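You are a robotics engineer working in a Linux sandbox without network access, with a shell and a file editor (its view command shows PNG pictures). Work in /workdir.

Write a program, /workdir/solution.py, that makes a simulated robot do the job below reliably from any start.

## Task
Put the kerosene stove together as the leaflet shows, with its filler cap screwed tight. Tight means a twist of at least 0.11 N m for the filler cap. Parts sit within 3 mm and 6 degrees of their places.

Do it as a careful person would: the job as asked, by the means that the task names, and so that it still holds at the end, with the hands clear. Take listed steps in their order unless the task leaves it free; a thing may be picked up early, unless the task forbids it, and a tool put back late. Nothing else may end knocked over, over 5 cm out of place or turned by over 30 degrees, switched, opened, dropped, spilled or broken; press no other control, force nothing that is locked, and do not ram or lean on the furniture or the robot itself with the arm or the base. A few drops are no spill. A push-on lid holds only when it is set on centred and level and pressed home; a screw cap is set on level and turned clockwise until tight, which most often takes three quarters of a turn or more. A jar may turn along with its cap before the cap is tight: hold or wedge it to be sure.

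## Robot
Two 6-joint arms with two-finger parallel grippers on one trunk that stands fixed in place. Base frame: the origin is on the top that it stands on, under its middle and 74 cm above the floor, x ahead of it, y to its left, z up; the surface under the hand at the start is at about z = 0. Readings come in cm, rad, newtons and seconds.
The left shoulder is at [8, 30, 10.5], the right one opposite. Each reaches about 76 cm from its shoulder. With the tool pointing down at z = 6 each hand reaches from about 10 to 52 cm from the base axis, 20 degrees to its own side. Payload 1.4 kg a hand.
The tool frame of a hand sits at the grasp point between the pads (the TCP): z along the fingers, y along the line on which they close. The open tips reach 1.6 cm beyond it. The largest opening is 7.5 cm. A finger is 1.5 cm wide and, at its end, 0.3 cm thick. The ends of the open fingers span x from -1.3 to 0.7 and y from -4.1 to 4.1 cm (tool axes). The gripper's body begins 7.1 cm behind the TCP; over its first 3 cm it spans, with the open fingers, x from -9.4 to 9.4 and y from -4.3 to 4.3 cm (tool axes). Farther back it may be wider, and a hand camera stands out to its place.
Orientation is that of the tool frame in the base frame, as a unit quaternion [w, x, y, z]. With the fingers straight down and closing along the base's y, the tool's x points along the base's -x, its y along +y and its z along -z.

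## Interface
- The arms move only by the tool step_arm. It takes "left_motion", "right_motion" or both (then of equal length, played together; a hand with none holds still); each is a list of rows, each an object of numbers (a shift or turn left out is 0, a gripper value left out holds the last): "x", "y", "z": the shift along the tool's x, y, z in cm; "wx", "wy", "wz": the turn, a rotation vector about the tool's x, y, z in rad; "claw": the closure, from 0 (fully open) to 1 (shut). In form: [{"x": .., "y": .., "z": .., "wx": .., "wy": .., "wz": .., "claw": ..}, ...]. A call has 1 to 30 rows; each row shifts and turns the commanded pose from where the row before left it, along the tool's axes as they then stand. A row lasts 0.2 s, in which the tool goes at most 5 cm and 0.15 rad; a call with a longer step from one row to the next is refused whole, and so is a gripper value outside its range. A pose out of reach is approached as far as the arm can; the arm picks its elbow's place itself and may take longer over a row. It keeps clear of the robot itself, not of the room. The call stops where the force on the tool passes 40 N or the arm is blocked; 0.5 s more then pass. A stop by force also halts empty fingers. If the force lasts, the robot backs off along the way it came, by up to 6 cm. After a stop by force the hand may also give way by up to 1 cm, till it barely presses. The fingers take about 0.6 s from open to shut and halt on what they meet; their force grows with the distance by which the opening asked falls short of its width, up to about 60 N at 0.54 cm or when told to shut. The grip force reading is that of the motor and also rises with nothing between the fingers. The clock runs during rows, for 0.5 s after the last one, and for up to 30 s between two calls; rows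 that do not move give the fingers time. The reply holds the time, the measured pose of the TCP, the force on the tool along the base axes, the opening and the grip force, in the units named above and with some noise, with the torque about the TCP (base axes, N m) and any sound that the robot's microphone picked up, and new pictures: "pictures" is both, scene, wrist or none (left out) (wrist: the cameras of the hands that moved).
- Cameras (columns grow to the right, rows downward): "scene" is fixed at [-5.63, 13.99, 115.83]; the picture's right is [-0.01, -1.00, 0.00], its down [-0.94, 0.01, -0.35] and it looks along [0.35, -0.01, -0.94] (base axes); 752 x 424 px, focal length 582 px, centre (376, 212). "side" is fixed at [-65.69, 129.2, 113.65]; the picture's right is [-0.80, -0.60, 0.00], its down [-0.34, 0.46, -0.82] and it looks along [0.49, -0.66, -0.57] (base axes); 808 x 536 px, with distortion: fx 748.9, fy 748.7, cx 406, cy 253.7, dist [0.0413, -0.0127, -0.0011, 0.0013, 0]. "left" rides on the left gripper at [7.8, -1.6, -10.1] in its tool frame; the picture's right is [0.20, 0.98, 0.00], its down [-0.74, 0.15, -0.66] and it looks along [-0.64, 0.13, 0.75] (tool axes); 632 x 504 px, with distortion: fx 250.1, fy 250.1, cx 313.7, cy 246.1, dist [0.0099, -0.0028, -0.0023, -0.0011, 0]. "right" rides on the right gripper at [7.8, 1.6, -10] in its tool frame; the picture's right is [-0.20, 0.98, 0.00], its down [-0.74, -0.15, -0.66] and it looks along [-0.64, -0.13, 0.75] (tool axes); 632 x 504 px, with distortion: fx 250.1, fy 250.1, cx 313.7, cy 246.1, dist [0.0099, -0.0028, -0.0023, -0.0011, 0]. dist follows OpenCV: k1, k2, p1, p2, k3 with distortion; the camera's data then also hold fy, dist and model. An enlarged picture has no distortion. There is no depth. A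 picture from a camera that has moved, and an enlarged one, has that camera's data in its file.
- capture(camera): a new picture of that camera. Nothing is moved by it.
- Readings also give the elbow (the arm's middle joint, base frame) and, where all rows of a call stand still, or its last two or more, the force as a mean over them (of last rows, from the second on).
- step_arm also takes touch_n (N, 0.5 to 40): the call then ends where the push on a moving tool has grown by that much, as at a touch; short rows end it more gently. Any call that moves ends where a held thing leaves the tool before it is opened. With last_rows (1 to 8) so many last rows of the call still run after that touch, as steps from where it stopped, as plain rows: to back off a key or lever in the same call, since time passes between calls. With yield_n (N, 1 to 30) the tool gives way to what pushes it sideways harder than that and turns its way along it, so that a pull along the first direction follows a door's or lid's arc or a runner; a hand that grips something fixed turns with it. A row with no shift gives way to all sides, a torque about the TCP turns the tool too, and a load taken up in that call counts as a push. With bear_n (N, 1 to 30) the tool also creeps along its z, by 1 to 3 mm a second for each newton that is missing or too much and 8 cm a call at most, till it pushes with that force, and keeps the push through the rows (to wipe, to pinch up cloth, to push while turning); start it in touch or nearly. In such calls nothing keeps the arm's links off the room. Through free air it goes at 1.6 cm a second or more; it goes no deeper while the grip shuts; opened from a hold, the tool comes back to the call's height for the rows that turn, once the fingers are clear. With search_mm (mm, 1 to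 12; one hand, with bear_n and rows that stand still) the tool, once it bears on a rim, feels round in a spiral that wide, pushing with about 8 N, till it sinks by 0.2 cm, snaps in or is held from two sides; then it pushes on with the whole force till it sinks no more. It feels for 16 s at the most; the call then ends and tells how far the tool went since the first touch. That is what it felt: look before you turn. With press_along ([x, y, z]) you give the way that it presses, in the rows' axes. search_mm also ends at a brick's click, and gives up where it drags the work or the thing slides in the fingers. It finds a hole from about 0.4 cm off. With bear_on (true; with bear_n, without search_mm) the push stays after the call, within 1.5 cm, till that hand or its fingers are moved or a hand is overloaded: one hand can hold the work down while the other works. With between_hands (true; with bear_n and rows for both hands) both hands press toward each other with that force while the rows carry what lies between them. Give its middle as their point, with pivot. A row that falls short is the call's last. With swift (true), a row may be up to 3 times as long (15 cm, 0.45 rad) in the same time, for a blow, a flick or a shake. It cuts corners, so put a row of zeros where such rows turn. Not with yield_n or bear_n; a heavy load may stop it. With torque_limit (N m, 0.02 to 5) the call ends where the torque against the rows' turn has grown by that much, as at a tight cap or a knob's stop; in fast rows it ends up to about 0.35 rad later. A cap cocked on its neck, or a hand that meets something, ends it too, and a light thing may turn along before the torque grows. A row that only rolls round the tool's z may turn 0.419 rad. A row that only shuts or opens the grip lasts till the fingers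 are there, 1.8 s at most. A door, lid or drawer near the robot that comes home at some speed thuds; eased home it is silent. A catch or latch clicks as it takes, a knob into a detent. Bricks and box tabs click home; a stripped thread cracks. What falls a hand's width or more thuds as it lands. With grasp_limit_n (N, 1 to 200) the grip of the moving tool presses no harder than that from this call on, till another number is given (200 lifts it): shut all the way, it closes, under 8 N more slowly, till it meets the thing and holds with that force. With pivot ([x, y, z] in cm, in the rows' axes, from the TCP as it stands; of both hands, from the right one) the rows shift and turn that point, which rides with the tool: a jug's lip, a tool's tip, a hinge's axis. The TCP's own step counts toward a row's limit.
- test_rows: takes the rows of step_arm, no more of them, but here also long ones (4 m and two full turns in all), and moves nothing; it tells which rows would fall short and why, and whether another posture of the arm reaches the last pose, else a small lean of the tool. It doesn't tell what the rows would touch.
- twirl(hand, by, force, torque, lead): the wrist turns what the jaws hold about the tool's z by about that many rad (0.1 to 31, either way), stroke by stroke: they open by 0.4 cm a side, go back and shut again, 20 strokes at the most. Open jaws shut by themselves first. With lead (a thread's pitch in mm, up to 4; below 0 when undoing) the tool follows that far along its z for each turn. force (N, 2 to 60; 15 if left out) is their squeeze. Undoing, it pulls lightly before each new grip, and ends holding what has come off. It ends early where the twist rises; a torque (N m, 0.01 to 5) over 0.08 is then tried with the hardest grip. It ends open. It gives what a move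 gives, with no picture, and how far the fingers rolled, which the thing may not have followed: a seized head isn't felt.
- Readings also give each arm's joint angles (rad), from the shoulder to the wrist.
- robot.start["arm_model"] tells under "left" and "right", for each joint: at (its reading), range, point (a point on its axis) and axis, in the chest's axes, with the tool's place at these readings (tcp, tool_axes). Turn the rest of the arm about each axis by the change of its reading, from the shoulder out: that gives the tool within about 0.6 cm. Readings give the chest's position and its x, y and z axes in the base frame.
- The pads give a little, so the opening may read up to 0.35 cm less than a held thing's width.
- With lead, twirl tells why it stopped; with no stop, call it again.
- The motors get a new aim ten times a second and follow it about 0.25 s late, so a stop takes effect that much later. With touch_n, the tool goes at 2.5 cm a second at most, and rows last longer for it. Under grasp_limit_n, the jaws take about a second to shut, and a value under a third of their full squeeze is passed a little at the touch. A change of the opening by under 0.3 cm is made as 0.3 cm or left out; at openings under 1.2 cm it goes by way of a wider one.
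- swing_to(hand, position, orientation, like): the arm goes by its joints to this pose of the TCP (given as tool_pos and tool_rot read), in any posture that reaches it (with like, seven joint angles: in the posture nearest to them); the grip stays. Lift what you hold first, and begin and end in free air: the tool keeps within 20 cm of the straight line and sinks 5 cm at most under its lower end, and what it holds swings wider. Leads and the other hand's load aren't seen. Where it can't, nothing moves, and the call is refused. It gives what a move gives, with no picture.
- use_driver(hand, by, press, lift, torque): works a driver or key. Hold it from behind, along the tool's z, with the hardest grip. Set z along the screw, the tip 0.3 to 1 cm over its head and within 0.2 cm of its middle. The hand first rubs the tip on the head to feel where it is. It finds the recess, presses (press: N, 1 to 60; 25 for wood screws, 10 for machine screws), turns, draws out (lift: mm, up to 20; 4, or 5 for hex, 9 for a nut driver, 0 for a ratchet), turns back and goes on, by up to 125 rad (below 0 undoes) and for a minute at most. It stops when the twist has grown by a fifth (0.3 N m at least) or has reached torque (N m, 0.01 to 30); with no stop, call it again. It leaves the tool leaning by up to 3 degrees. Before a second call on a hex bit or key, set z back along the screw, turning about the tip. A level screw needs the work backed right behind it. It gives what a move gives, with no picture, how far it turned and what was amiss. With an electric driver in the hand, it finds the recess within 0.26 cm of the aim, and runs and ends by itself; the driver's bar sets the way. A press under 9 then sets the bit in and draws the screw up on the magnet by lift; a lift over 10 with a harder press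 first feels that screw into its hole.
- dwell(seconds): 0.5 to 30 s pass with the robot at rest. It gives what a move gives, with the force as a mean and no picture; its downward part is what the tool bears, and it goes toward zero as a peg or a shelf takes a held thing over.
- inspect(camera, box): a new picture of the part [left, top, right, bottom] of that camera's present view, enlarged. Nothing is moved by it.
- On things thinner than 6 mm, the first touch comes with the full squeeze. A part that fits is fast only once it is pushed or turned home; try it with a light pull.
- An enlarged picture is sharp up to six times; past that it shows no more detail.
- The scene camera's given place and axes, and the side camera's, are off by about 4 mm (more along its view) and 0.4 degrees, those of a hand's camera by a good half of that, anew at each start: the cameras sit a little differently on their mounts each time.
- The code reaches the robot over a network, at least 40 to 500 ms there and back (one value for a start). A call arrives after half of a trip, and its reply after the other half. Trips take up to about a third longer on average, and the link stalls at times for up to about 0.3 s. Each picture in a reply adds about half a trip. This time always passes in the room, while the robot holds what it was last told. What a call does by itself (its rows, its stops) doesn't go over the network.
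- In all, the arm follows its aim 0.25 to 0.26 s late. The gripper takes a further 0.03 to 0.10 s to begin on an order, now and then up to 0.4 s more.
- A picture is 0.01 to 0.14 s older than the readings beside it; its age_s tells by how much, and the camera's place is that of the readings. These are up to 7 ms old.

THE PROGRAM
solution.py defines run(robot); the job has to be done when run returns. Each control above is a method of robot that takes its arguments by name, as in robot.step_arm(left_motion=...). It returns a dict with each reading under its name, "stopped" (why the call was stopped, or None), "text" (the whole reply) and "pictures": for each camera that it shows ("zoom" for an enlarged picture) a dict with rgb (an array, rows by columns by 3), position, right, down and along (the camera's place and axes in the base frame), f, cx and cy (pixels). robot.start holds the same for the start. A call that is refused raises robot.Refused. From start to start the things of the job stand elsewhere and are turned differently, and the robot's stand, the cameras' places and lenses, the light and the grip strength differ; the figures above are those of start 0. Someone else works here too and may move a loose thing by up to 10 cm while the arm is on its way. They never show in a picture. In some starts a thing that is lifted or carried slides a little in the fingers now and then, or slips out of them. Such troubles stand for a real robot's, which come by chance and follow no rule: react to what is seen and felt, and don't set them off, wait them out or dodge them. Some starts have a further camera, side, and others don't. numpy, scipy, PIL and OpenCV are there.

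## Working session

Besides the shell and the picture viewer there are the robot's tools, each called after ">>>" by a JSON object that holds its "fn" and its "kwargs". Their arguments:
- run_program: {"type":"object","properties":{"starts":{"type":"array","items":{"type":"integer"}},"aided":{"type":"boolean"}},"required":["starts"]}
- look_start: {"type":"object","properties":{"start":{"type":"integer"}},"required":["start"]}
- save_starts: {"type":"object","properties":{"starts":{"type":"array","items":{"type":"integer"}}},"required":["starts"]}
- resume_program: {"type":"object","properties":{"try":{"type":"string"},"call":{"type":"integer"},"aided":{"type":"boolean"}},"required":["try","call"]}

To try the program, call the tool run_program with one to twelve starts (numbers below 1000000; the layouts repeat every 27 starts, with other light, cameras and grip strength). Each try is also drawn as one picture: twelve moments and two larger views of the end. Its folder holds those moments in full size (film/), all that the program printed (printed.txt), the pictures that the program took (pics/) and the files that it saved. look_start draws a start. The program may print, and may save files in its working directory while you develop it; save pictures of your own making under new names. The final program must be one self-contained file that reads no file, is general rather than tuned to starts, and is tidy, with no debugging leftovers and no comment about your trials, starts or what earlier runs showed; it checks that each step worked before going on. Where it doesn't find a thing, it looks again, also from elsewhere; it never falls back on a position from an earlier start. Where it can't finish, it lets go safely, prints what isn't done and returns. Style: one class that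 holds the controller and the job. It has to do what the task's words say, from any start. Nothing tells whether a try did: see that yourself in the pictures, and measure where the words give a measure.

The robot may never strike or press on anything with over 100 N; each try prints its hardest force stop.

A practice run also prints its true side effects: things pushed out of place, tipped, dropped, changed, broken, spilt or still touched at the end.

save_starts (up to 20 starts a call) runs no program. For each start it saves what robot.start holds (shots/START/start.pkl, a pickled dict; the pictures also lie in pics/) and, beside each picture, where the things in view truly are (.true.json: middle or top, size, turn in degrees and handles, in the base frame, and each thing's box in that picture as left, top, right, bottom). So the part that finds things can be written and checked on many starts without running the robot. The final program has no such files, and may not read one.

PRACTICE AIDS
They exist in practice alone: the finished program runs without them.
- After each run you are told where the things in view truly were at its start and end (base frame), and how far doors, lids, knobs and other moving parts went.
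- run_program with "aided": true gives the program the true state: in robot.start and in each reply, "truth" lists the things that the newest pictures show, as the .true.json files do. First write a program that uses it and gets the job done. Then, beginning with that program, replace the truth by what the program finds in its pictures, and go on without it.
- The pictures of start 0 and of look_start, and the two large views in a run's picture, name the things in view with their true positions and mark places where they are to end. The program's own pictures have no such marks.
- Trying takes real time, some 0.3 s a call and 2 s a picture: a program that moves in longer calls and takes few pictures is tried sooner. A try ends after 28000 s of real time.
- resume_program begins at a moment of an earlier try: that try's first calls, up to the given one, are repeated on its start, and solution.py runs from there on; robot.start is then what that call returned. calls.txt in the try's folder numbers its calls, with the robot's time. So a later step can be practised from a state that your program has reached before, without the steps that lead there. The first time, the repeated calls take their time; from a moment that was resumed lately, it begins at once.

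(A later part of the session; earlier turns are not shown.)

```bash
cd /workdir/w; cat src/e_job.py
```

```text
    # ------------------------------------------------------------ handling parts

    def calibrate(self, arm):
        """Looks at the tank and at what stands around it from several sides to learn the arm's errors."""
        yaws = np.radians(np.arange(0, 360, 15))
        tools, costs = [], []
        for rank, landmark in enumerate((self.tank, self.plate, self.drum, self.wide, self.wick_rack)):
            if self.known(landmark) and landmark.parent is None:
                top = max(self.pose(member)[2, 3] + member.shape.height for member in self.family(landmark))
                for tilt, away in product((0.3, 0.5, 0.7, 0.9), (9, 14, 20)):
                    tools.append(shift(*self.pose(landmark)[:2, 3], top) @ turn(2, yaws) @ turn(1, np.pi - tilt) @ shift(1, 0, -away))
                    costs.append(self.strain(arm, tools[-1], (0, -4), FULL_OPENING) + 3 * np.sqrt(rank))
        postures, costs = self.posture(arm, np.vstack(tools)), np.hstack(costs)
        sightings = 0
        for opening in (6.0, 4.0, 2.0) * 3:
            goal = postures[costs.argmin()]
            costs += 5 * np.exp(-length(np.nan_to_num(postures - goal)) ** 2 / 0.8)
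            self.travel(arm, goal, opening)
            view = self.hand_view(arm)
            self.see_fingers(view, arm)
            sightings += bool(self.see_around(view, 0))
            if sightings == 3:
                arm.calibrated = True
                self.note("errors", self.state[arm.errors] * 100, self.state[arm.foot.block] * 10, self.state[arm.camera.block] * 10)
                return
        raise Trouble(f"the {arm.side} hand's camera does not see the things")

    def take(self, job):
        """Looks at a part from above, grips it and lifts it clear."""
        arm, thing, grip = job.arm, job.thing, job.grip
        above = shift(z=self.rise(thing, grip))
        self.travel(arm, self.posture(arm, above @ self.pose(thing) @ job.hold), grip.opening)
        view = self.hand_view(arm)
        self.see_around(view)
        if not self.see(view, thing, 0.35):
            raise Trouble(f"the {thing.kind} is not where it was")
        goal = self.pose(thing) @ job.hold
        self.glide(arm, [shift(z=self.rise(thing, grip) - 0.8) @ goal, goal])
        self.settle(arm, arm.hand, goal, (0.03, 0.03, 0.03, 0.1, 0.1, 0.12))
        lift = self.free_height(thing, self.pose(thing))
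        astray = to_step(self.pose(thing, arm.hand) @ job.hold)
        self.set_fingers(arm, 0)
        self.note("width", arm.opening, self.reply[arm.side + "_finger_force"], "astray", astray * 10)
        if abs(arm.opening - grip.width) > 0.5 or arm.opening < 0.05:
            raise Trouble(f"the fingers missed the {thing.kind}")
        self.put(thing, arm.hand, to_pose(astray * (0, 1, 0, 1, 0, 1)) @ inverse(job.hold),
                 (0.04, 0.02, 0.06, 0.1, 0.05, 0.08) if grip.wall else (0.008, 0.015, 0.015, 0.06, 0.02, 0.06))
        arm.held = thing
        self.glide(arm, [shift(z=lift + 0.5) @ self.pose(arm.hand)], free=False)
        self.note("lifted", lift, self.pose(thing)[2, 3], self.reply[arm.side + "_force"], self.reply[arm.side + "_wrist_torque"])

    def aim(self, job, zoom=False):
        """Looks at the held part and at what it goes into."""
        seat = self.pose(job.seat.parent) @ job.target
        view = self.hand_view(job.arm, apply(seat, (0, 0, job.seat.depth + 1.5)) if zoom else None)
        if not self.see(view, job.thing, 0.35) and not self.see(view, job.thing, 0.35, extra=(0.01, 0.12, 0.01, 0.4, 0.02, 0.4)):
            self.note("HELD NOT SEEN")
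        if job.seat.parent is None:
            self.see_around(view)
        elif not any([self.see(view, member, 0.45, shown=0.08) for member in self.family(self.tank)
                      if member.shape.radius > 2.5 or member.kind == "leg"]):
            self.note("PARENT NOT SEEN")

    def set_in(self, job):
        """Carries the held part over its seat, lines it up and lowers it in."""
        arm, thing, seat = job.arm, job.thing, job.seat

        def target(height):
            return shift(z=height) @ self.pose(seat.parent) @ job.target

        def tool(height):
            return target(height) @ self.pose(arm.hand, thing)

        lift = max(self.free_height(thing, target(0)), seat.depth + 1.5)
        self.travel(arm, self.posture(arm, tool(lift)))
        self.aim(job)
        self.glide(arm, [tool(lift - 0.5), tool(seat.depth + 0.5)])
        small = thing.shape.radius < 2.5
        fine = 0.05 if small and thing is not self.cap else 0.1
        slack = np.array([0.015, 0.015, {"plate": 0.008, "support": 0.015}.get(thing.kind, 0.3), fine, fine, 0.25])
        for attempt in range(3 if seat.parent else 0):
            self.aim(job, small)
            self.settle(arm, thing, target(seat.depth + 0.4), slack)
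            deep = max(seat.depth - 0.8, -0.2)
            self.nudge(arm, thing, target(deep), slack * (1.5, 1.5, 1, 1, 1, 0.6), free=False)
            self.note("dip", self.miss(thing, target(deep)) * 10, "F", self.reply[arm.side + "_force"])
            if thing is self.cap or self.miss(thing, target(seat.depth))[5] > 0.25:
                break
            self.glide(arm, [shift(z=0.5) @ self.pose(arm.hand)])
        if thing is not self.cap or not seat.parent:
            self.glide(arm, [tool(-0.3)], 0.3, free=False)
            self.note("down", self.miss(thing, target(0)) * 10, "F", self.reply[arm.side + "_force"])
        if thing.kind in ("leg", "support", "spreader", "plate") and seat.parent:
            down = -self.pose(arm.hand)[2, :3]
            self.order("step_arm", **{arm.side + "_motion": [{}] * 10}, bear_n=12, press_along=down.tolist())
            arm.command, arm.in_step = arm.joints, False
            self.note("pressed", self.miss(thing, target(0)) * 10, "F", self.reply[arm.side + "_force"], self.reply["text"].split("chest axes")[-1][50:])

    def let_go(self, job):
        arm, thing = job.arm, job.thing
        self.set_fingers(arm, min(job.grip.width + 1.0, FULL_OPENING))
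        arm.held = None
        self.put(thing, job.seat.parent, job.target, (0.02, 0.02, 0.02, 0.05, 0.05, 0.2) if job.seat.parent else ON_TABLE)
        self.glide(arm, [shift(z=self.rise(thing, job.grip)) @ self.pose(arm.hand)], free=False)
        if not arm.in_step:
            self.swing(arm, arm.joints)
        self.see(self.hand_view(arm), thing)
        self.note("seated", to_step(inverse(job.target) @ self.pose(thing, job.seat.parent)) * 10)

    def screw(self, job):
        """Turns the cap clockwise, stroke by stroke, until it resists."""
        arm, cap, grip = job.arm, self.cap, job.grip
        height = self.pose(cap, self.tank)[2, 3]

        def tool(yaw, rise=0.0):
            return self.pose(self.tank) @ shift(*FILLER, height + rise) @ turn(2, yaw) @ grip.pose

        across = self.pose(arm.hand, self.tank)[:2, 1]
        start = np.arctan2(-across[0], across[1])
        offsets = np.radians(np.arange(0, 181, 10))
        usable = [np.cumprod(np.isfinite(self.strain(arm, tool(start + sign * offsets), (0,), grip.width + 1.0, [cap]))).sum()
                  for sign in (-1, 1)]
        low = start - offsets[max(usable[0] - 1, 1)]
        high = min(start + offsets[max(usable[1] - 1, 0)], low + np.pi)
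        self.note("stroke", np.degrees([low, start, high]))
        turned, stops = 0, 0
        while turned < 20:
            for yaw in np.linspace(start, low, int((start - low) / 0.3) + 2)[1:]:
                try:
                    self.glide(arm, [tool(yaw, -0.2)], 0.5, free=False, torque_limit=0.25)
                except Trouble as trouble:
                    self.note("STOP", trouble)
                    stops += 1
                self.note("turn", turned + start - yaw, "miss", self.miss(arm.hand, tool(yaw)) * 10, "F", self.reply[arm.side + "_force"], "T", self.reply[arm.side + "_wrist_torque"], arm.opening)
                if stops > 1:
                    return
            turned += start - low
            self.set_fingers(arm, grip.width + 1.2)
            arm.held = None
            self.put(cap, self.tank, shift(*FILLER, height), (0.03, 0.03, 0, 0.04, 0.04, 0.2))
            start = high
            self.glide(arm, [tool(yaw) for yaw in np.linspace(low, high, 12)[1:]], 0.85)
            view = self.hand_view(arm)
            self.see(view, self.tank)
            self.see(view, cap)
            height = self.pose(cap, self.tank)[2, 3]
            self.note("cap", to_step(shift(*np.negative(FILLER)) @ self.pose(cap, self.tank)), to_step(self.pose(self.tank)))
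            self.settle(arm, arm.hand, tool(high), (0.02, 0.02, 0.2, 0.08, 0.08, 0.12))
            self.set_fingers(arm, 0)

    def survey(self):
        """Checks in the scene camera's picture that the loose things are where they were, and seeks the others."""
        view = self.scene_view()
        if self.table is None:
            self.learn_table(view)
        loose = [thing for thing in self.things if thing.kind in SOUGHT and (thing.parent is None or thing.base is None)]
        for thing in loose:
            if self.known(thing):
                fit = self.match(view, thing, whole=True)
                self.note("  check", thing.kind, fit.share, fit.shown, fit.surprise)
                if fit.shown > 0.3 and (fit.share < 0.33 or fit.surprise > 40):
                    thing.base = None
        for thing in loose:
            if not self.known(thing):
                self.find(view, thing)
                self.note("  find", thing.kind, self.known(thing) and to_step(self.pose(thing)))

    def mount(self, things, seats):
        """Brings one of the things into one of the seats, or to a spot on the way there."""
        job = self.job = self.plan(things, seats)
        self.note("=====", job.thing.kind, job.arm.side, job.cost, "tilt", job.grip.tilt, "w", job.grip.width, "t", self.reply["t"], "" if job.seat.parent else f"RELAY {job.target[:2, 3]}")
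        for arm in self.arms:
            if arm is not job.arm:
                self.park(arm)
        if not job.arm.calibrated:
            self.calibrate(job.arm)
            return
        self.take(job)
        self.set_in(job)
        if job.thing is self.cap and job.seat.parent:
            self.screw(job)
        self.let_go(job)
        if job.seat.parent:
            job.thing.seat = job.seat

    def recover(self):
        for arm in self.arms:
            if not self.is_parked(arm):
                self.hand_view(arm)
                self.set_fingers(arm, min(arm.opening + 1.5, FULL_OPENING))
                if arm.held:
                    arm.held.parent = arm.held.base = None
                arm.held = None
                try:
                    self.glide(arm, [shift(z=4) @ self.pose(arm.hand)], free=False)
                except Trouble as trouble:
                    self.note("RAISE", trouble)
                self.swing(arm, arm.joints)
                self.hand_view(arm)
                self.park(arm)
        self.survey()

    # ------------------------------------------------------------ the job

    def leaflet_steps(self):
        """The leaflet's steps: the parts of each, and the seats that they go into."""
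        def seat(parent, place, mouth, floor):
            return Record(parent=parent, pose=place @ shift(z=floor), depth=mouth - floor)

        middle = np.eye(4)
        return [([self.cap], [seat(self.tank, shift(*FILLER), NECK_TOP, CAP_SEAT)]),
                (self.wicks, [seat(self.tank, shift(*at), BURNER_TOP, WICK_SEAT) for at in WICK_HOLES]),
                ([self.drum], [seat(self.tank, middle, 9.41, BURNER_TOP)]),
                ([self.wide], [seat(self.tank, middle, 9.38, BURNER_TOP)]),
                ([self.narrow], [seat(self.tank, middle, 9.64, BURNER_TOP)]),
                ([self.spreader], [seat(self.narrow, middle, 11.4, 10.4)]),
                (self.legs, [seat(self.tank, shift(*at), SOCKET_TOP, LEG_SEAT) for at in SOCKETS]),
                ([self.plate], [seat(self.tank, middle, LEG_SEAT + 14.9, LEG_SEAT + 13.45)]),
                (self.supports, [seat(self.plate, slot, 1.26, 0.5) for slot in SLOTS])]

    def build(self):
        for arm in self.arms:
            self.unfold(arm)
        self.survey()
        for parts, seats in self.steps:
            troubles = 0
            while troubles < 3:
                things = [part for part in parts if self.known(part) and part.seat is None]
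                if not things or (parts is self.wicks and len(things) <= 5):
                    break
                try:
                    self.mount(things, [seat for seat in seats if all(part.seat is not seat for part in parts)])
                except Trouble as trouble:
                    print("TROUBLE", trouble)
                    troubles += 1
                    self.recover()
```

```bash
cd /workdir/w; sed -n 1,400p src/a_base.py
```

```text
"""Puts the kerosene stove together with two arms.

Every thing on the table is a known shape.  Its outline is matched to the edges in the
pictures, and one Kalman filter holds the poses of all things together with the errors
of the arms and cameras.  Lengths are in cm, angles in rad, poses are 4x4 matrices.
"""
from itertools import product

import cv2
import numpy as np
from scipy.sparse.csgraph import dijkstra
from scipy.spatial.transform import Rotation

cv2.setNumThreads(1)


class Record:
    """A bundle of named values."""

    def __init__(self, **values):
        self.__dict__.update(values)


# ---------------------------------------------------------------- poses

def turn(axis, angle):
    """Turn about x, y or z (0, 1, 2); an array of angles gives an array of poses."""
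    angle = np.asarray(angle, float)
    out = np.zeros(angle.shape + (4, 4))
    a, b = (axis + 1) % 3, (axis + 2) % 3
    out[..., axis, axis] = out[..., 3, 3] = 1
    out[..., a, a] = out[..., b, b] = np.cos(angle)
    out[..., b, a] = np.sin(angle)
    out[..., a, b] = -np.sin(angle)
    return out


def shift(x=0.0, y=0.0, z=0.0):
    out = np.eye(4)
    out[:3, 3] = x, y, z
    return out


def planar(x, y, yaw=0.0, z=0.0):
    return shift(x, y, z) @ turn(2, yaw)


def inverse(pose):
    return np.linalg.inv(pose)


def to_pose(step):
    """Pose of a step given as rotation vector and shift."""
    out = shift(*step[3:])
    out[:3, :3] = Rotation.from_rotvec(step[:3]).as_matrix()
    return out


def to_step(pose):
    return np.concatenate([Rotation.from_matrix(pose[..., :3, :3]).as_rotvec(), pose[..., :3, 3]], -1)


def apply(pose, points):
    return np.asarray(points, float) @ np.swapaxes(pose[..., :3, :3], -1, -2) + (
        pose[..., None, :3, 3] if pose.ndim > 2 else pose[:3, 3])


def adjoint(pose):
    """Carries a small step from the pose's own axes into those it is given in."""
    out = np.zeros((6, 6))
    out[:3, :3] = out[3:, 3:] = pose[:3, :3]
    out[3:, :3] = np.cross(pose[:3, 3], pose[:3, :3].T).T
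    return out


def lean(pose):
    """Angle between a pose's z axis and the vertical."""
    return np.arccos(np.clip(pose[..., 2, 2], -1, 1))


def polar(radius, angle):
    return radius * np.cos(angle), radius * np.sin(angle)


def length(vectors):
    return np.linalg.norm(vectors, axis=-1)


# ---------------------------------------------------------------- the arms

SHOULDER = {"left": (6.0, 30.0, 10.5), "right": (6.0, -30.0, 10.5)}
SHOULDER_OFFSET, UPPER_ARM, FOREARM, ELBOW_BEND, WRIST = 2.0, 26.4, 25.224, 0.2402, 7.4
TOOL = (4.4, 0.0, 16.63)
JOINT_AXES = (2, 1, 1, 1, 0, 2)
JOINT_LOW = np.array([-2.58, -1.536, 0.4, -1.536, -1.45, -2.059])
JOINT_HIGH = np.array([2.58, 2.059, 3.0, 1.536, 1.45, 2.059])
JOINT_LAG = np.array([0.0045, 0.010, 0.009, 0.008, 0.005, 0.006])
JOINT_SCATTER = np.array([0.002, 0.002, 0.002, 0.0015, 0.0012, 0.0015])
JOINT_PLAY = 0.003
ENCODER_STEP = np.radians(0.1)
TUCKED = np.array([0.0, -0.45, 1.45, 1.4, 0.0, 0.0])
PARKED = {"left": np.array([2.35, 0.1, 1.3, 1.2, 0.0, 0.0]), "right": np.array([-2.35, 0.1, 1.3, 1.2, 0.0, 0.0])}
FULL_OPENING = 7.5
ROW_SHIFT, ROW_TURN = 4.95, 0.148


def links(stand, joints):
    """Frames of the six links and of the tool of an arm on this stand, for one posture or an array of them."""
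    q = np.moveaxis(np.asarray(joints, float), -1, 0)
    base = stand @ turn(2, q[0])
    upper = base @ shift(SHOULDER_OFFSET) @ turn(1, q[1])
    fore = upper @ shift(z=UPPER_ARM) @ turn(1, q[2] - ELBOW_BEND)
    pitch = fore @ shift(z=FOREARM) @ turn(1, q[3] + ELBOW_BEND)
    yaw = pitch @ shift(z=WRIST) @ turn(0, q[4])
    roll = yaw @ turn(2, q[5])
    return base, upper, fore, pitch, yaw, roll, roll @ shift(*TOOL)


def tool_pose(stand, joints):
    return links(stand, joints)[-1]


def joint_screws(stand, joints):
    """The small step of the hand, in base axes, that each joint makes."""
    return np.stack([adjoint(frame)[:, axis] for frame, axis in zip(links(stand, joints), JOINT_AXES)], 1)


def solve_joints(stand, pose):
    """Joint angles for tool poses; not a number where a pose is too far away."""
    pose = inverse(stand) @ pose
    wrist = pose[..., :3, 3] - pose[..., :3, :3] @ TOOL
    pan = np.arctan2(wrist[..., 1], wrist[..., 0])
    local = turn(2, -pan) @ pose
    pitch = np.arctan2(local[..., 0, 2], local[..., 2, 2])
    pitch = (pitch + 1.5) % (2 * np.pi) - 1.5
    yaw = -np.arcsin(np.clip(local[..., 1, 2], -1, 1))
    rest = turn(0, -yaw) @ turn(1, -pitch) @ local
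    out = length(wrist[..., :2]) - SHOULDER_OFFSET - WRIST * np.sin(pitch)
    up = wrist[..., 2] - WRIST * np.cos(pitch)
    cosine = (out ** 2 + up ** 2 - UPPER_ARM ** 2 - FOREARM ** 2) / (2 * UPPER_ARM * FOREARM)
    bend = np.arccos(np.where(abs(cosine) < 1, cosine, np.nan))
    upper = np.arctan2(out, up) - np.arctan2(FOREARM * np.sin(bend), UPPER_ARM + FOREARM * np.cos(bend))
    elbow = bend + ELBOW_BEND
    return np.stack([pan, upper, elbow, pitch - upper - elbow, yaw,
                     np.arctan2(rest[..., 1, 0], rest[..., 0, 0])], -1)


def joint_room(joints):
    """Distance of postures from the nearest joint stop."""
    return np.nan_to_num(np.minimum(joints - JOINT_LOW, JOINT_HIGH - joints).min(-1), nan=-1.0)


def gravity_load(joints):
    """Rough share of the arm's weight on shoulder, elbow and wrist."""
    _, upper, fore, pitch, _, _, tool = links(np.eye(4), joints)
    ahead = [*polar(1, joints[0]), 0]
    shoulder, elbow, wrist = (frame[:3, 3] @ ahead for frame in (upper, fore, pitch))
    hand = apply(tool, (-3, 0, -13)) @ ahead
    return np.array([hand + 0.8 * wrist + 1.5 * elbow - 3.3 * shoulder,
                     hand + 0.6 * wrist - 1.6 * elbow, hand - wrist]) / 30


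def read_tool(reply, side):
    pose = shift(*reply[side + "_tool_pos"])
    pose[:3, :3] = Rotation.from_quat(np.roll(reply[side + "_tool_rot"], -1)).as_matrix()
    return pose


def read_joints(reply, side):
    angles = reply[side + "_joint angles"]
    sign = -1 if side == "left" else 1
    return np.array([sign * angles[0], angles[1], angles[3], angles[4],
                     sign * (angles[5] - np.pi / 2), sign * angles[6]])


def wrist_reach(joints):
    """Distance of the wrist from the axis of the arm's base; near zero, rows cannot steer the arm."""
    upper, fore, pitch = np.moveaxis(np.cumsum(joints[..., 1:4], -1), -1, 0)
    return SHOULDER_OFFSET + UPPER_ARM * np.sin(upper) + FOREARM * np.sin(fore - ELBOW_BEND) + WRIST * np.sin(pitch)


def raised(stand, joints, height):
    """A posture with the hand so much higher, and as little turned as the joints allow."""
    above = solve_joints(stand, shift(z=height) @ tool_pose(stand, joints))
    if np.isnan(above).any() or wrist_reach(above) < 6:
        above = joints - (0, height / 45, 0, 0, 0, 0)
    return np.clip(above, np.minimum(JOINT_LOW + 0.08, joints), np.maximum(JOINT_HIGH - 0.08, joints))


def densely(postures, step):
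    return np.vstack([postures[:1]] + [np.linspace(a, b, int(abs(b - a).max() / step) + 2)[1:]
                                       for a, b in zip(postures, postures[1:])])


def paced(stand, postures, pace):
    """Postures for successive rows along a way, starting and ending gently; pace 1 is the top speed."""
    dense = densely(postures, 0.03)
    poses = tool_pose(stand, dense)
    steps = to_step(inverse(poses[:-1]) @ poses[1:])
    effort = np.maximum(length(steps[:, :3]) / ROW_TURN, length(steps[:, 3:]) / ROW_SHIFT) / pace
    effort = np.cumsum(np.r_[0, np.maximum(effort, abs(np.diff(dense, axis=0)).max(1) / 0.3) + 1e-9])
    count = int(effort[-1] + 1 + min(effort[-1], 2))
    speeds = np.minimum(np.minimum(np.arange(1, count + 1) / 2, np.arange(count, 0, -1) / 3), 1)
    reached = np.cumsum(np.r_[0, speeds]) / speeds.sum() * effort[-1]
    return np.stack([np.interp(reached, effort, joint) for joint in dense.T], 1)


def rows_between(start, end):
    """Rows of step_arm that take the commanded pose from one place to another."""
    step = to_step(inverse(start) @ end)
    count = int(max(length(step[:3]) / ROW_TURN, length(step[3:]) / ROW_SHIFT)) + 1
    poses = np.array([to_pose(step * k / count) for k in range(count + 1)])
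    return [dict(zip(("wx", "wy", "wz", "x", "y", "z"), row.tolist())) for row in to_step(inverse(poses[:-1]) @ poses[1:])]


# ---------------------------------------------------------------- shapes

def make_shape(rings=(), lines=(), rods=(), solids=(), boxes=(), spacing=0.25):
    """A thing in its own axes.

    Edges: rings (x, y, r, z), lines (start, end), sides of rods (x, y, r, z0, z1).
    Matter: solids (x, y, inner r, outer r, z0, z1), boxes (pose, half sizes).
    """
    points, tangents = [np.zeros((0, 3))], [np.zeros((0, 3))]
    for x, y, radius, z in rings:
        angles = np.linspace(0, 2 * np.pi, int(np.clip(2 * np.pi * radius / spacing, 16, 72)), endpoint=False)
        points.append(np.c_[(*polar(radius, angles), 0 * angles)] + (x, y, z))
        tangents.append(np.c_[(*polar(1, angles + np.pi / 2), 0 * angles)])
    for start, end in lines:
        on_line, along = sample_line(start, end, spacing)
        points.append(on_line)
        tangents.append(along)
    solids = np.array(solids, float).reshape(-1, 6)
    pieces = [np.vstack([np.c_[(*polar(outer, np.arange(12) * np.pi / 6), np.full(12, z))] + (x, y, 0)
                         for z in (z0, z1)]) for x, y, _, outer, z0, z1 in solids]
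    pieces += [apply(pose, np.array(list(product((-1, 1), repeat=3))) * half) for pose, half in boxes]
    hull = np.vstack(pieces or points)
    return Record(points=np.vstack(points), tangents=np.vstack(tangents), rods=rods, solids=solids, boxes=boxes,
                  spacing=spacing, pieces=pieces, hull=hull, radius=length(hull[:, :2]).max(), height=hull[:, 2].max())


def sample_line(start, end, spacing):
    span = np.subtract(end, start, dtype=float)
    count = int(np.clip(length(span) / spacing, 2, 30))
    return start + (np.arange(count)[:, None] + 0.5) / count * span, np.tile(span / length(span), (count, 1))


def frame_lines(half_x, half_y, z, pose=np.eye(4)):
    corners = apply(pose, [(half_x * a, half_y * b, z) for a, b in ((-1, -1), (1, -1), (1, 1), (-1, 1))])
    return list(zip(corners, np.roll(corners, 1, 0)))


def block_lines(half_x, half_y, height):
    posts = [((half_x * a, half_y * b, 0), (half_x * a, half_y * b, height)) for a, b in product((-1, 1), repeat=2)]
    return frame_lines(half_x, half_y, 0) + frame_lines(half_x, half_y, height) + posts


def block(half_x, half_y, z0, z1, pose=np.eye(4)):
    return pose @ shift(z=(z0 + z1) / 2), np.array([half_x, half_y, (z1 - z0) / 2])


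def sleeve_shape(inner, outer, height):
    return make_shape(rings=[(0, 0, r, z) for r in (inner, outer) for z in (0, height)],
                      rods=[(0, 0, outer, 0, height)], solids=[(0, 0, inner, outer, 0, height)])


def rack_shape(half_x, half_y, height):
    return make_shape(lines=block_lines(half_x, half_y, height), boxes=[block(half_x, half_y, 0, height)], spacing=0.5)


def finger_shape(opening):
    """The outline of the two fingers as the hand's camera sees it."""
    lines = []
    for side in (-1, 1):
        corners = [(x, side * (opening / 2 + y), z) for x, y, z in FINGER_OUTLINE]
        lines += list(zip(corners, corners[1:]))
    return make_shape(lines=lines)


FINGER_OUTLINE = ((-4.19, 0, -3.6), (-1.65, 0, 0.19), (-0.44, 0, 1.57), (0.58, 0, 1.6), (0.72, 0.23, 1.49),
                  (0.86, 0.64, -1.39), (1.01, 1.73, -4.4))
FINGER_TIP = 1.6

BURNER_TOP, NECK_TOP, SOCKET_TOP = 8.7, 10.4, 9.14
CAP_SEAT, WICK_SEAT, LEG_SEAT = 9.35, 6.22, 6.22
FILLER = (0.0, -10.13)
WICK_HOLES = [polar(4.26, np.radians(22.5 + 45 * k)) for k in range(8)]
SOCKETS = [polar(9.93, np.radians(90 + 120 * k)) for k in range(3)]
SLOTS = [turn(2, np.radians(30 + 120 * k)) @ shift(9.33) for k in range(3)]
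WICK_RACK_HOLES = [(3.6 * (i - 1.5), 4.4 * (j - 0.5)) for j in range(2) for i in range(4)]
LEG_RACK_HOLES = [(4.0 * (i - 1), 0.0) for i in range(3)]
RACK_FLOOR = 0.82
LEAFLET_BOARD = shift(z=0.5) @ turn(1, -np.radians(60)) @ shift(14.8)

SHAPES = {
    "tank": make_shape(
        rings=[(0, 0, 12, 6.07), (0, 0, 8.04, 6.07), (0, 0, 8.04, 8.7), (0, 0, 7.05, 9.41), (0, 0, 7.33, 8.7),
               (0, 0, 5.22, 9.38), (0, 0, 5.49, 8.7), (0, 0, 2.18, 9.64), (0, 0, 2.42, 8.7),
               (*FILLER, 0.78, NECK_TOP), (*FILLER, 1.38, 9.33)]
        + [(*at, 0.65, 8.62) for at in WICK_HOLES]
        + [(*at, r, z) for at in SOCKETS for r, z in ((1.13, SOCKET_TOP), (0.72, 9.05))],
        rods=[(*at, 1.13, 6.07, SOCKET_TOP) for at in SOCKETS + [FILLER]],
        solids=[(0, 0, 0, 12, 0, 6.07), (0, 0, 0, 8.04, 6, 8.6), (0, 0, 7.0, 7.1, 8.5, 9.41),
                (0, 0, 5.17, 5.27, 8.5, 9.38), (0, 0, 0, 2.18, 8.5, 9.64), (*FILLER, 0, 1.0, 6, NECK_TOP),
                (*FILLER, 0, 1.38, 9.1, 9.33)] + [(*at, 0, 1.13, 6, 9.02) for at in SOCKETS]),
    "plate": make_shape(
        rings=[(0, 0, 12.5, 2.1), (0, 0, 12.2, 2.1), (0, 0, 12.5, 0), (0, 0, 6.55, 0.5), (0, 0, 6.55, 0)]
        + [(*at, 0.5, 0.5) for at in SOCKETS],
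        lines=[line for slot in SLOTS for half in ((2.26, 0.68), (2.56, 0.97)) for line in frame_lines(*half, 1.26, slot)],
        solids=[(0, 0, 12.2, 12.5, 0, 2.1), (0, 0, 6.55, 12.5, 0, 0.5)],
        boxes=[block(2.56, 0.97, 0.4, 1.26, slot) for slot in SLOTS], spacing=0.35),
    "drum": sleeve_shape(7.52, 7.8, 7.8),
    "wide sleeve": sleeve_shape(5.63, 5.92, 9.8),
    "narrow sleeve": sleeve_shape(2.53, 2.82, 11.4),
    "spreader": make_shape(rings=[(0, 0, 3.58, 1.3), (0, 0, 0.79, 1.47), (0, 0, 0.7, 2.97)],
                           rods=[(0, 0, 0.79, 1.47, 2.8)],
                           solids=[(0, 0, 0, 3.58, 1.0, 1.3), (0, 0, 0, 0.79, 0, 2.9), (0, 0, 0, 2.3, 0, 1.0)]),
    "cap": make_shape(rings=[(0, 0, 1.52, 1.46), (0, 0, 1.57, 0)], rods=[(0, 0, 1.57, 0, 1.3)],
                      solids=[(0, 0, 0, 1.57, 0, 1.4)], spacing=0.2),
    "wick tube": make_shape(rings=[(0, 0, 0.6, 0), (0, 0, 0.59, 5.55), (0, 0, 0.47, 6.22)],
                            rods=[(0, 0, 0.6, 0, 5.55), (0, 0, 0.5, 5.6, 6.2)],
                            solids=[(0, 0, 0, 0.6, 0, 5.55), (0, 0, 0, 0.5, 5.4, 6.2)], spacing=0.15),
    "leg": make_shape(rings=[(0, 0, 0.7, 0), (0, 0, 0.7, 13.45), (0, 0, 0.4, 13.45)],
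                      rods=[(0, 0, 0.7, 0, 13.45), (0, 0, 0.4, 13.45, 14.3)],
                      solids=[(0, 0, 0, 0.7, 0, 13.45), (0, 0, 0, 0.38, 13.3, 14.7)], spacing=0.2),
    "support": make_shape(lines=block_lines(2.15, 0.56, 3.3) + frame_lines(1.97, 0.36, 3.6),
                          boxes=[block(2.15, 0.56, 0, 3.3), block(1.97, 0.36, 3.2, 3.6)], spacing=0.2),
    "wick rack": rack_shape(7.4, 4.0, 2.4),
    "leg rack": rack_shape(6.2, 2.7, 3.4),
    "leaflet": make_shape(lines=frame_lines(14.8, 20.7, 0, LEAFLET_BOARD),
                          boxes=[block(14.8, 20.7, -0.4, 0, LEAFLET_BOARD)], spacing=0.8),
    "wall": make_shape(boxes=[block(5, 150, 0, 150, shift(23))]),
    "trunk": make_shape(
        solids=[(0, 0, 0, 5.2, 0, 4.5), (0, 0, 0, 4.0, 4, 11.5), (-16, 0, 0, 2, 53, 70)]
        + [(x, y, 0, 4.2, 0, 14) for x, y, _ in SHOULDER.values()],
        boxes=[block(1.7, 1.7, 0, 47, shift(z=10) @ turn(1, -0.35)), block(5, 7, 60, 72, shift(-11))]
        + [block(3.8, 10.2, 0, 0.8, shift(x, y)) for x, y, _ in SHOULDER.values()]),
}


def arm_shape(stand, joints):
    """An arm as it hides things and as the other arm has to avoid it."""
    _, upper, fore, pitch, _, _, tool = links(stand, joints)
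    return make_shape(boxes=[block(4, 4, -3, UPPER_ARM + 3, upper), block(5, 3.5, -3, FOREARM + 3, fore),
                             block(7, 4, -3, WRIST + 3, pitch @ shift(-3)), block(9.8, 4.5, -17, 1.6, tool)])


def outline(shape, eye):
    """Points and directions of a shape's edges for an eye given in the shape's axes."""
    points, tangents = [shape.points], [shape.tangents]
    for x, y, radius, z0, z1 in shape.rods:
        toward = eye[:2] - (x, y)
        for side in (-1, 1) if length(toward) > radius else ():
            dx, dy = polar(radius, np.arctan2(toward[1], toward[0]) + side * np.arccos(radius / length(toward)))
            on_line, along = sample_line((x + dx, y + dy, z0), (x + dx, y + dy, z1), shape.spacing)
            points.append(on_line)
            tangents.append(along)
    return np.vstack(points), np.vstack(tangents)


def hidden_by(shape, points, eye, skin=0.03):
    """Which points the shape's matter hides from the eye (all in the shape's axes)."""
    rays = eye - points
    hidden = np.zeros(len(points), bool)
    if len(shape.solids):
        x, y, inner, outer, z0, z1 = shape.solids.T
        rise = np.where(abs(rays[:, 2:]) < 1e-6, 1e-6, rays[:, 2:])
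        ends = (z0 + skin - points[:, 2:]) / rise, (z1 - skin - points[:, 2:]) / rise
        near, far = np.maximum(np.minimum(*ends), 0), np.minimum(np.maximum(*ends), 1)
        dx, dy = points[:, :1] - x, points[:, 1:2] - y
        a = rays[:, :1] ** 2 + rays[:, 1:2] ** 2 + 1e-9
        b = dx * rays[:, :1] + dy * rays[:, 1:2]
        least, first, last = (a * u * u + 2 * b * u + dx * dx + dy * dy for u in (np.clip(-b / a, near, far), near, far))
        hidden |= ((near < far) & (least < (outer - skin) ** 2) & (np.maximum(first, last) > (inner + skin) ** 2)).any(1)
    for pose, half in shape.boxes:
        start, ray = apply(inverse(pose), points), rays @ pose[:3, :3]
        ray = np.where(abs(ray) < 1e-6, 1e-6, ray)
        ends = (skin - half - start) / ray, (half - skin - start) / ray
        hidden |= np.maximum(np.minimum(*ends).max(1), 0) < np.minimum(np.maximum(*ends).min(1), 1)
    return hidden


def distance_to(shape, points):
    """Signed distance from points in the shape's axes to its matter."""
    def outside(beyond):
        return length(np.maximum(beyond, 0)) + np.minimum(beyond.max(-1), 0)

    least = np.full(len(points), np.inf)
    for x, y, inner, outer, z0, z1 in shape.solids:
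        radius = np.hypot(points[:, 0] - x, points[:, 1] - y)
        across = np.maximum(radius - outer, inner - radius) if inner else radius - outer
        least = np.minimum(least, outside(np.c_[across, np.maximum(z0 - points[:, 2], points[:, 2] - z1)]))
    for pose, half in shape.boxes:
        least = np.minimum(least, outside(abs(apply(inverse(pose), points)) - half))
    return least


def hand_balls(opening):
    """Balls (x, y, z, r) in tool axes that cover the gripper."""
    balls = [(x, y, -7.9, 2.2) for x in (-7.8, -4.4, -1.0) for y in (-2.7, 0, 2.7)]
```

```bash
cd /workdir/w; sed -n 400,640p src/a_base.py; cat px.py rp.py
```

```text
    balls = [(x, y, -7.9, 2.2) for x in (-7.8, -4.4, -1.0) for y in (-2.7, 0, 2.7)]
    balls += [(-4.4, 0, z, 3.1) for z in (-11.5, -15, -18.5)] + [(x, 0, -12, 1.4) for x in (0, 2, 4, 6)]
    balls += [(8.5, y, -10.9, 2.0) for y in (-1.7, 1.7)]
    for z, back, thick in FINGER_SECTIONS:
        r = thick / 2
        for x in np.linspace(back + r, 0.8 - r, int((0.8 - back - thick) / max(0.45, 1.4 * r)) + 2):
            balls += [(x, side * (opening / 2 + r), z, r) for side in (-1, 1)]
    return np.array(balls)


def shape_balls(shape, spacing=1.5):
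    """Balls that cover the walls of a shape."""
    def levels(low, high):
        return np.linspace(low, high, int((high - low) / spacing) + 2)

    points = [apply(pose, list(product(*(levels(-h, h) for h in half)))) for pose, half in shape.boxes]
    for x, y, inner, outer, z0, z1 in shape.solids:
        for radius, z in product(levels(inner, outer) if outer - inner > 2 else [outer], levels(z0, z1)):
            angles = np.linspace(0, 2 * np.pi, int(2 * np.pi * radius / spacing) + 2)[1:]
            points.append(np.c_[(*polar(radius, angles), 0 * angles)] + (x, y, z))
    points = np.vstack(points)
    return np.c_[points, np.full(len(points), 0.2)]


def moved_balls(pose, balls):
    centres = apply(pose, balls[:, :3])
    return np.concatenate([centres, np.broadcast_to(balls[:, 3:], centres.shape[:-1] + (1,))], -1)


def arm_balls(stand, joints, in_hand):
    """Balls in base axes that cover an arm and what is in its hand, for each of these postures."""
    _, upper, fore, pitch, _, _, tool = links(stand, joints)
    return np.concatenate([moved_balls(tool, in_hand), moved_balls(pitch, WRIST_BALLS),
                           moved_balls(fore, FOREARM_BALLS), moved_balls(upper, UPPER_ARM_BALLS)], -2)


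FINGER_SECTIONS = ((1.45, -0.55, 0.3), (1.0, -0.95, 0.4), (0.45, -1.45, 0.5), (-0.2, -2.1, 0.58), (-0.95, -2.75, 0.68),
                   (-1.8, -3.5, 0.9), (-2.8, -4.5, 1.25), (-4.0, -5.7, 1.7), (-5.3, -8.0, 2.2), (-6.8, -9.7, 2.5))
WRIST_BALLS = np.array([(0, 0, 0, 3.5), (-4.5, 0, 3, 3), (-3.5, 0, WRIST, 3.3), (-7, 0, WRIST, 3.5)])
FOREARM_BALLS = np.array([(-0.08 * (FOREARM - z), 0, z, 4.2) for z in (0, 5, 10, 15, 20)])
UPPER_ARM_BALLS = np.array([(0, 0, z, 3.5) for z in (14, 18, 22)])


# ---------------------------------------------------------------- pictures

def camera_pose(picture):
    u, _, v = np.linalg.svd(np.c_[picture["right"], picture["down"], picture["along"]])
    pose = shift(*picture["position"])
    pose[:3, :3] = u @ v
    return pose


def make_view(picture, camera):
    return Record(rgb=picture["rgb"], camera=camera, dist=picture.get("dist"), blocked=None,
                  focal=np.array([picture["f"], picture.get("fy", picture["f"])], float),
                  centre=np.array([picture["cx"], picture["cy"]], float) - 0.5)


def project(view, points):
    """Pixels of points given in the camera's axes."""
    flat = points[..., :2] / np.maximum(points[..., 2:], 1e-3)
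    if view.dist is not None:
        k1, k2, p1, p2 = view.dist[:4]
        x, y = flat[..., 0], flat[..., 1]
        square = np.minimum(x * x + y * y, 4)
        gain = 1 + k1 * square + k2 * square ** 2
        flat = np.stack([x * gain + 2 * p1 * x * y + p2 * (square + 2 * x * x),
                         y * gain + p1 * (square + 2 * y * y) + 2 * p2 * x * y], -1)
    return view.centre + view.focal * flat


def pick_pixels(image, pixels):
    """Image values at an array of rows of pixels."""
    return cv2.remap(image, pixels.astype(np.float32), None, cv2.INTER_LINEAR)


def channel_mean(image):
    return (image[..., 0] + image[..., 1] + image[..., 2]) / 3


def gradients(rgb):
    """Colour gradients along columns and rows, relative to the brightness nearby."""
    image = cv2.GaussianBlur(rgb.astype(np.float32), (0, 0), 0.9)
    level = cv2.blur(channel_mean(image), (31, 31))[..., None] + 25
    return cv2.Sobel(image, -1, 1, 0, scale=1 / 8) / level, cv2.Sobel(image, -1, 0, 1, scale=1 / 8) / level


def edge_field(gx, gy, faint=0.03):
    """Direction of the edges as a doubled angle, of length one at a clear edge."""
    xx, xy, yy = channel_mean(gx * gx), channel_mean(gx * gy), channel_mean(gy * gy)
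    return np.dstack([xx - yy, 2 * xy]) / (xx + yy + faint ** 2)[..., None]


def doubled(normals):
    return np.c_[normals[:, 0] ** 2 - normals[:, 1] ** 2, 2 * normals[:, 0] * normals[:, 1]]


def edge_geometry(view, pose, points, tangents):
    """Pixels and normals of edge points, and how the pixels move with a small step of the pose."""
    pixels = project(view, apply(pose, points))
    moves = np.stack([project(view, apply(pose, points + 1e-3 * axis)) - pixels for axis in np.eye(3)], -1) * 1e3
    along = np.einsum("nij,nj->ni", moves, tangents)
    normals = np.c_[-along[:, 1], along[:, 0]] / (length(along)[:, None] + 1e-9)
    return pixels, normals, np.concatenate([np.cross(points[:, None], moves), moves], -1)


def nearest_edges(grads, pixels, normals, reach):
    """Offset along each normal to the best edge within reach, and that edge's weight."""
    offsets = np.arange(-np.ceil(2 * reach) - 1, np.ceil(2 * reach) + 2) / 2
    line = pixels[:, None] + offsets[:, None] * normals[:, None]
    aside = np.c_[normals[:, 1], -normals[:, 0]][:, None]
    gx, gy = (sum(pick_pixels(grad, line + k * aside) for k in (-1.2, 0, 1.2)) / 3 for grad in grads)
    across = np.sqrt(channel_mean((gx * normals[:, None, :1] + gy * normals[:, None, 1:]) ** 2))
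    whole = np.sqrt(channel_mean(gx * gx + gy * gy))
    middle = across[:, 1:-1]
    peak = (middle >= across[:, :-2]) & (middle > across[:, 2:]) & (middle > 0.012) & (middle > 0.85 * whole[:, 1:-1])
    merit = peak * np.sqrt(middle) * np.exp(-(offsets[1:-1] / reach) ** 2)
    best, rows = merit.argmax(1) + 1, np.arange(len(pixels))
    before, at, after = (across[rows, best + k] for k in (-1, 0, 1))
    found = merit.max(1) > 0
    offset = offsets[best] + 0.25 * (before - after) / np.minimum(before - 2 * at + after, -1e-9)
    return np.where(found, offset, 0), found * np.minimum(at / 0.04, 1)


def search_step(field, pixels, normals, moves, spread):
    """The step of a pose, drawn from its covariance, that lays its outline best on the edges."""
    every = slice(None, None, len(pixels) // 250 + 1)
    pixels, wanted, moves = pixels[every], doubled(normals[every]).astype(np.float32), moves[every]
    root = np.linalg.cholesky(spread)
    scale = np.sqrt(((moves @ root) ** 2).sum((1, 2)).mean())
    slopes = np.concatenate([moves @ root, pixels[..., None]], -1).transpose(1, 0, 2).astype(np.float32)
    random = np.random.default_rng(0)
    draws = random.normal(size=(int(np.clip(30 * scale ** 2, 300, 5000)), 6)) * 1.4
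    for blur in [b for b in (5.0, 3.0) if scale > 2 * b] + [2.0, 1.3, 0.8, 0.8]:
        spots = slopes @ np.c_[draws, np.ones(len(draws))].T.astype(np.float32)
        found = cv2.remap(cv2.GaussianBlur(field, (0, 0), blur), spots[0], spots[1], cv2.INTER_LINEAR)
        merit = (wanted[:, 0] @ found[..., 0] + wanted[:, 1] @ found[..., 1]) / len(wanted)
        best = draws[np.argsort(0.002 * (draws ** 2).sum(1) - merit)[:16]]
        draws = np.vstack([best, np.repeat(best, 40, 0) + random.normal(size=(640, 6)) * min(0.6, blur / scale)])
    return root @ best[0]


def match_outline(view, pose, spread, points, tangents):
    """Fits edge points to a view, starting from a pose in camera axes with the given covariance.

    Returns the step to the best pose, the information gained and the share of points on an edge.
    """
    pixels, normals, moves = edge_geometry(view, pose, points, tangents)
    doubt = np.sqrt(np.einsum("nij,jk,nik->n", moves, spread, moves).mean())
    margin = 3.5 * doubt + 25
    low = np.maximum(pixels.min(0) - margin, 0).astype(int)
    high = (pixels.max(0) + margin).astype(int)
    grads = gradients(view.rgb[low[1]:high[1], low[0]:high[0]])
    step = search_step(edge_field(*grads), pixels - low, normals, moves, spread) if doubt > 1 else np.zeros(6)
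    prior = np.linalg.inv(spread)
    for reach in (3.5, 2.5, 2.0, 1.5, 1.5):
        pixels, normals, moves = edge_geometry(view, pose @ to_pose(step), points, tangents)
        offset, strength = nearest_edges(grads, pixels - low, normals, reach)
        slopes = np.einsum("ni,nij->nj", normals, moves)
        change = np.zeros(6)
        for _ in range(4):
            weight = strength / (1 + ((offset - slopes @ change) / (0.35 * reach)) ** 2)
            information = slopes.T @ (slopes * weight[:, None])
            change = np.linalg.solve(information + prior, slopes.T @ (weight * offset) - prior @ step)
        step = step + change
    share = np.mean(np.sqrt(strength) * (abs(offset - slopes @ change) < 0.9))
    return Record(step=step, information=information, share=share, surprise=step @ prior @ step, count=len(points))


def finger_mask(view, tool, opening):
    """The pixels that the gripper covers; the tool's pose is given in camera axes."""
    bodies = [[(x, y, z) for x in (-9.7, 1.3) for y in (-10, 10) for z in (-5.7, -7.5)]]
    for side, levels in product((-1, 1), (((1.7, -0.8, 0.35), (-1.2, -3.2, 0.8)), ((-1.2, -3.2, 0.8), (-6, -7.5, 2.9)))):
        bodies.append([(x, side * (opening / 2 + y), z) for z, back, thick in levels for x in (back, 0.85)
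                       for y in (0, thick)])
    mask = np.zeros(view.rgb.shape[:2], np.uint8)
    for body in bodies:
        cv2.fillConvexPoly(mask, cv2.convexHull(project(view, apply(tool, body)).round().astype(np.int32)), 1)
    return cv2.dilate(mask, np.ones((5, 5), np.uint8)) > 0


def in_picture(view, pixels, border=4):
    size = np.array(view.rgb.shape[1::-1])
    inside = ((pixels > border) & (pixels < size - 1 - border)).all(-1)
    if view.blocked is not None:
        spot = np.clip(pixels.round(), 0, size - 1).astype(int)
        inside &= ~view.blocked[spot[..., 1], spot[..., 0]]
    return inside


MAP_STEP = 0.3
MAP_X, MAP_Y = np.arange(-18, 90, MAP_STEP), np.arange(-96, 96, MAP_STEP)


def from_above(view, pose, height):
    """A view's picture as a map of the level at this height, at twice the maps' resolution."""
    x, y = np.meshgrid(*(np.linspace(axis[0] - MAP_STEP / 4, axis[-1] + MAP_STEP / 4, len(axis) // 4)
                         for axis in (MAP_X, MAP_Y)))
    size = 2 * len(MAP_X), 2 * len(MAP_Y)
    points = apply(inverse(pose), np.dstack([x, y, np.full_like(x, height)]))
    pixels = np.where(points[..., 2:] > 0.5 * length(points[..., :2])[..., None], project(view, points), -1e5)
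    grid = np.dstack(np.meshgrid(*(np.linspace(0, coarse - 1, fine) for coarse, fine in zip(x.shape[::-1], size))))
    pixels = pick_pixels(pixels.astype(np.float32), grid)
    seen = np.ones(view.rgb.shape[:2], np.uint8) if view.blocked is None else np.uint8(~view.blocked)
    return pick_pixels(view.rgb, pixels), cv2.erode(pick_pixels(seen, pixels), np.ones((7, 7), np.uint8))


def edge_map(view, pose, height):
    """Edge field and colours of a view as seen from above."""
    rgb, seen = from_above(view, pose, height)
    return [cv2.resize(image, (len(MAP_X), len(MAP_Y)), interpolation=cv2.INTER_AREA)
            for image in (edge_field(*gradients(rgb)) * seen[..., None], rgb)]


def level_merit(field, points, tangents, yaw):
    """How well a level outline, turned by yaw, lies on the edges at each place of an edge map."""
    spots = np.round(apply(turn(2, yaw), points)[:, :2] / MAP_STEP).astype(int)
    half, (rows, columns) = abs(spots).max(), field.shape[:2]
    planes = cv2.split(cv2.copyMakeBorder(field, half, half, half, half, cv2.BORDER_CONSTANT))
    merit = np.zeros((rows, columns), np.float32)
    for (x, y), weights in zip(spots + half, doubled(apply(turn(2, yaw + np.pi / 2), tangents)) / len(points)):
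        for plane, weight in zip(planes, weights):
            cv2.scaleAdd(plane[y:y + rows, x:x + columns], weight, merit, merit)
    return merit


def peaks(merit, yaws, count, apart=1.5):
    """Poses on the table at the highest peaks of a merit map."""
    size = int(2 * apart / MAP_STEP) | 1
    rows, columns = np.nonzero((merit >= cv2.dilate(merit, np.ones((size, size), np.uint8))) & (merit > 0.03))
    order = np.argsort(-merit[rows, columns])[:count]
    return [planar(MAP_X[j], MAP_Y[i], yaws[i, j]) for i, j in zip(rows[order], columns[order])]


def paint(mask, points, value):
    """Fills the hull of points of the table in a map."""
    spots = np.round((points[:, :2] - (MAP_X[0], MAP_Y[0])) / MAP_STEP).astype(np.int32)
    cv2.fillConvexPoly(mask, cv2.convexHull(spots), value)
"""Logging proxy and replay robot."""
import pickle,time,os,glob,numpy as np,cv2,json
def strip(r):
    r=dict(r); r.pop('text',None) if not r.get('stopped') and 'keep' not in r else None
    r['pictures']={c:{k:v for k,v in p.items() if k!='rgb'} for c,p in (r.get('pictures') or {}).items()}
    return r
class Proxy:
    def __init__(s,robot):
        s._r=robot; s.start=robot.start; s.Refused=robot.Refused; s.n=0; s.f=open('calls.pkl','wb'); s._put('start',{},robot.start)
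    def _put(s,name,k,r):
        q=strip(r)
        q['text']=r.get('text')
        odd=[l for l in (r.get('text') or '').split('\n') if not l.startswith(('t:','left_','right_','chest','left joints allow','right joints allow','stops so far')) and l.strip()]
        if odd and name not in('start','capture','inspect'): print(f'[{s.n}] TEXT',name,' | '.join(odd)[:400])
        pickle.dump((name,k,q),s.f); s.f.flush()
    def __getattr__(s,name):
        def f(**k):
            r=getattr(s._r,name)(**k); s.n+=1; s._put(name,k,r); return r
        return f
def calls(run):
    f=open(f'/workdir/runs/{run}/calls.pkl','rb'); L=[]
    while True:
        try: L.append(pickle.load(f))
        except EOFError: return L
_N={}
def picfile(run,n,c):
    if run not in _N:
        nums=sorted({int(os.path.basename(f).split('_')[0]) for f in glob.glob(f'/workdir/runs/{run}/pics/*.png')})
        _N[run]=dict(zip([i for i,x in enumerate(calls(run)) if x[2]['pictures']],nums))
    return f'/workdir/runs/{run}/pics/{_N[run][n]:03d}_{c}.png'
def fill(run,n,r):
    r=dict(r); r['pictures']={c:dict(p,rgb=cv2.imread(picfile(run,n,c))[...,::-1].copy()) for c,p in r['pictures'].items()}
    return r
class End(BaseException): pass
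class Replay:
    class Refused(Exception): pass
    def __init__(s,run,stop=None):
        s.run=run; s.L=calls(run); s.n=0; s.start=fill(run,0,s.L[0][2]); s.stop=stop
    def __getattr__(s,name):
        def f(**k):
            s.n+=1
            if s.n>=len(s.L) or s.n==s.stop or s.L[s.n][0]!=name: raise End(s.n,name)
            return fill(s.run,s.n,s.L[s.n][2])
        return f
"""replay a run through the current code; leaves b in the namespace"""
import sys,io,contextlib,traceback; sys.path.insert(0,'/workdir/w')
from dbg import *
def replay(run,stop=None,quiet=True,main=None):
    b=StoveBuilder(Replay(run,stop))
    out=io.StringIO()
    with contextlib.redirect_stdout(out if quiet else sys.stdout):
        try:
            if main: main(b)
            else: b.build()
        except (End,Trouble) as e: b.end=e; b.tb=sys.exc_info()[2]
    b.out=out.getvalue()
    return b
def frames(b):
    tb=b.tb; F={}
    while tb: F[tb.tb_frame.f_code.co_name]=tb.tb_frame.f_locals; tb=tb.tb_next
    return F
```

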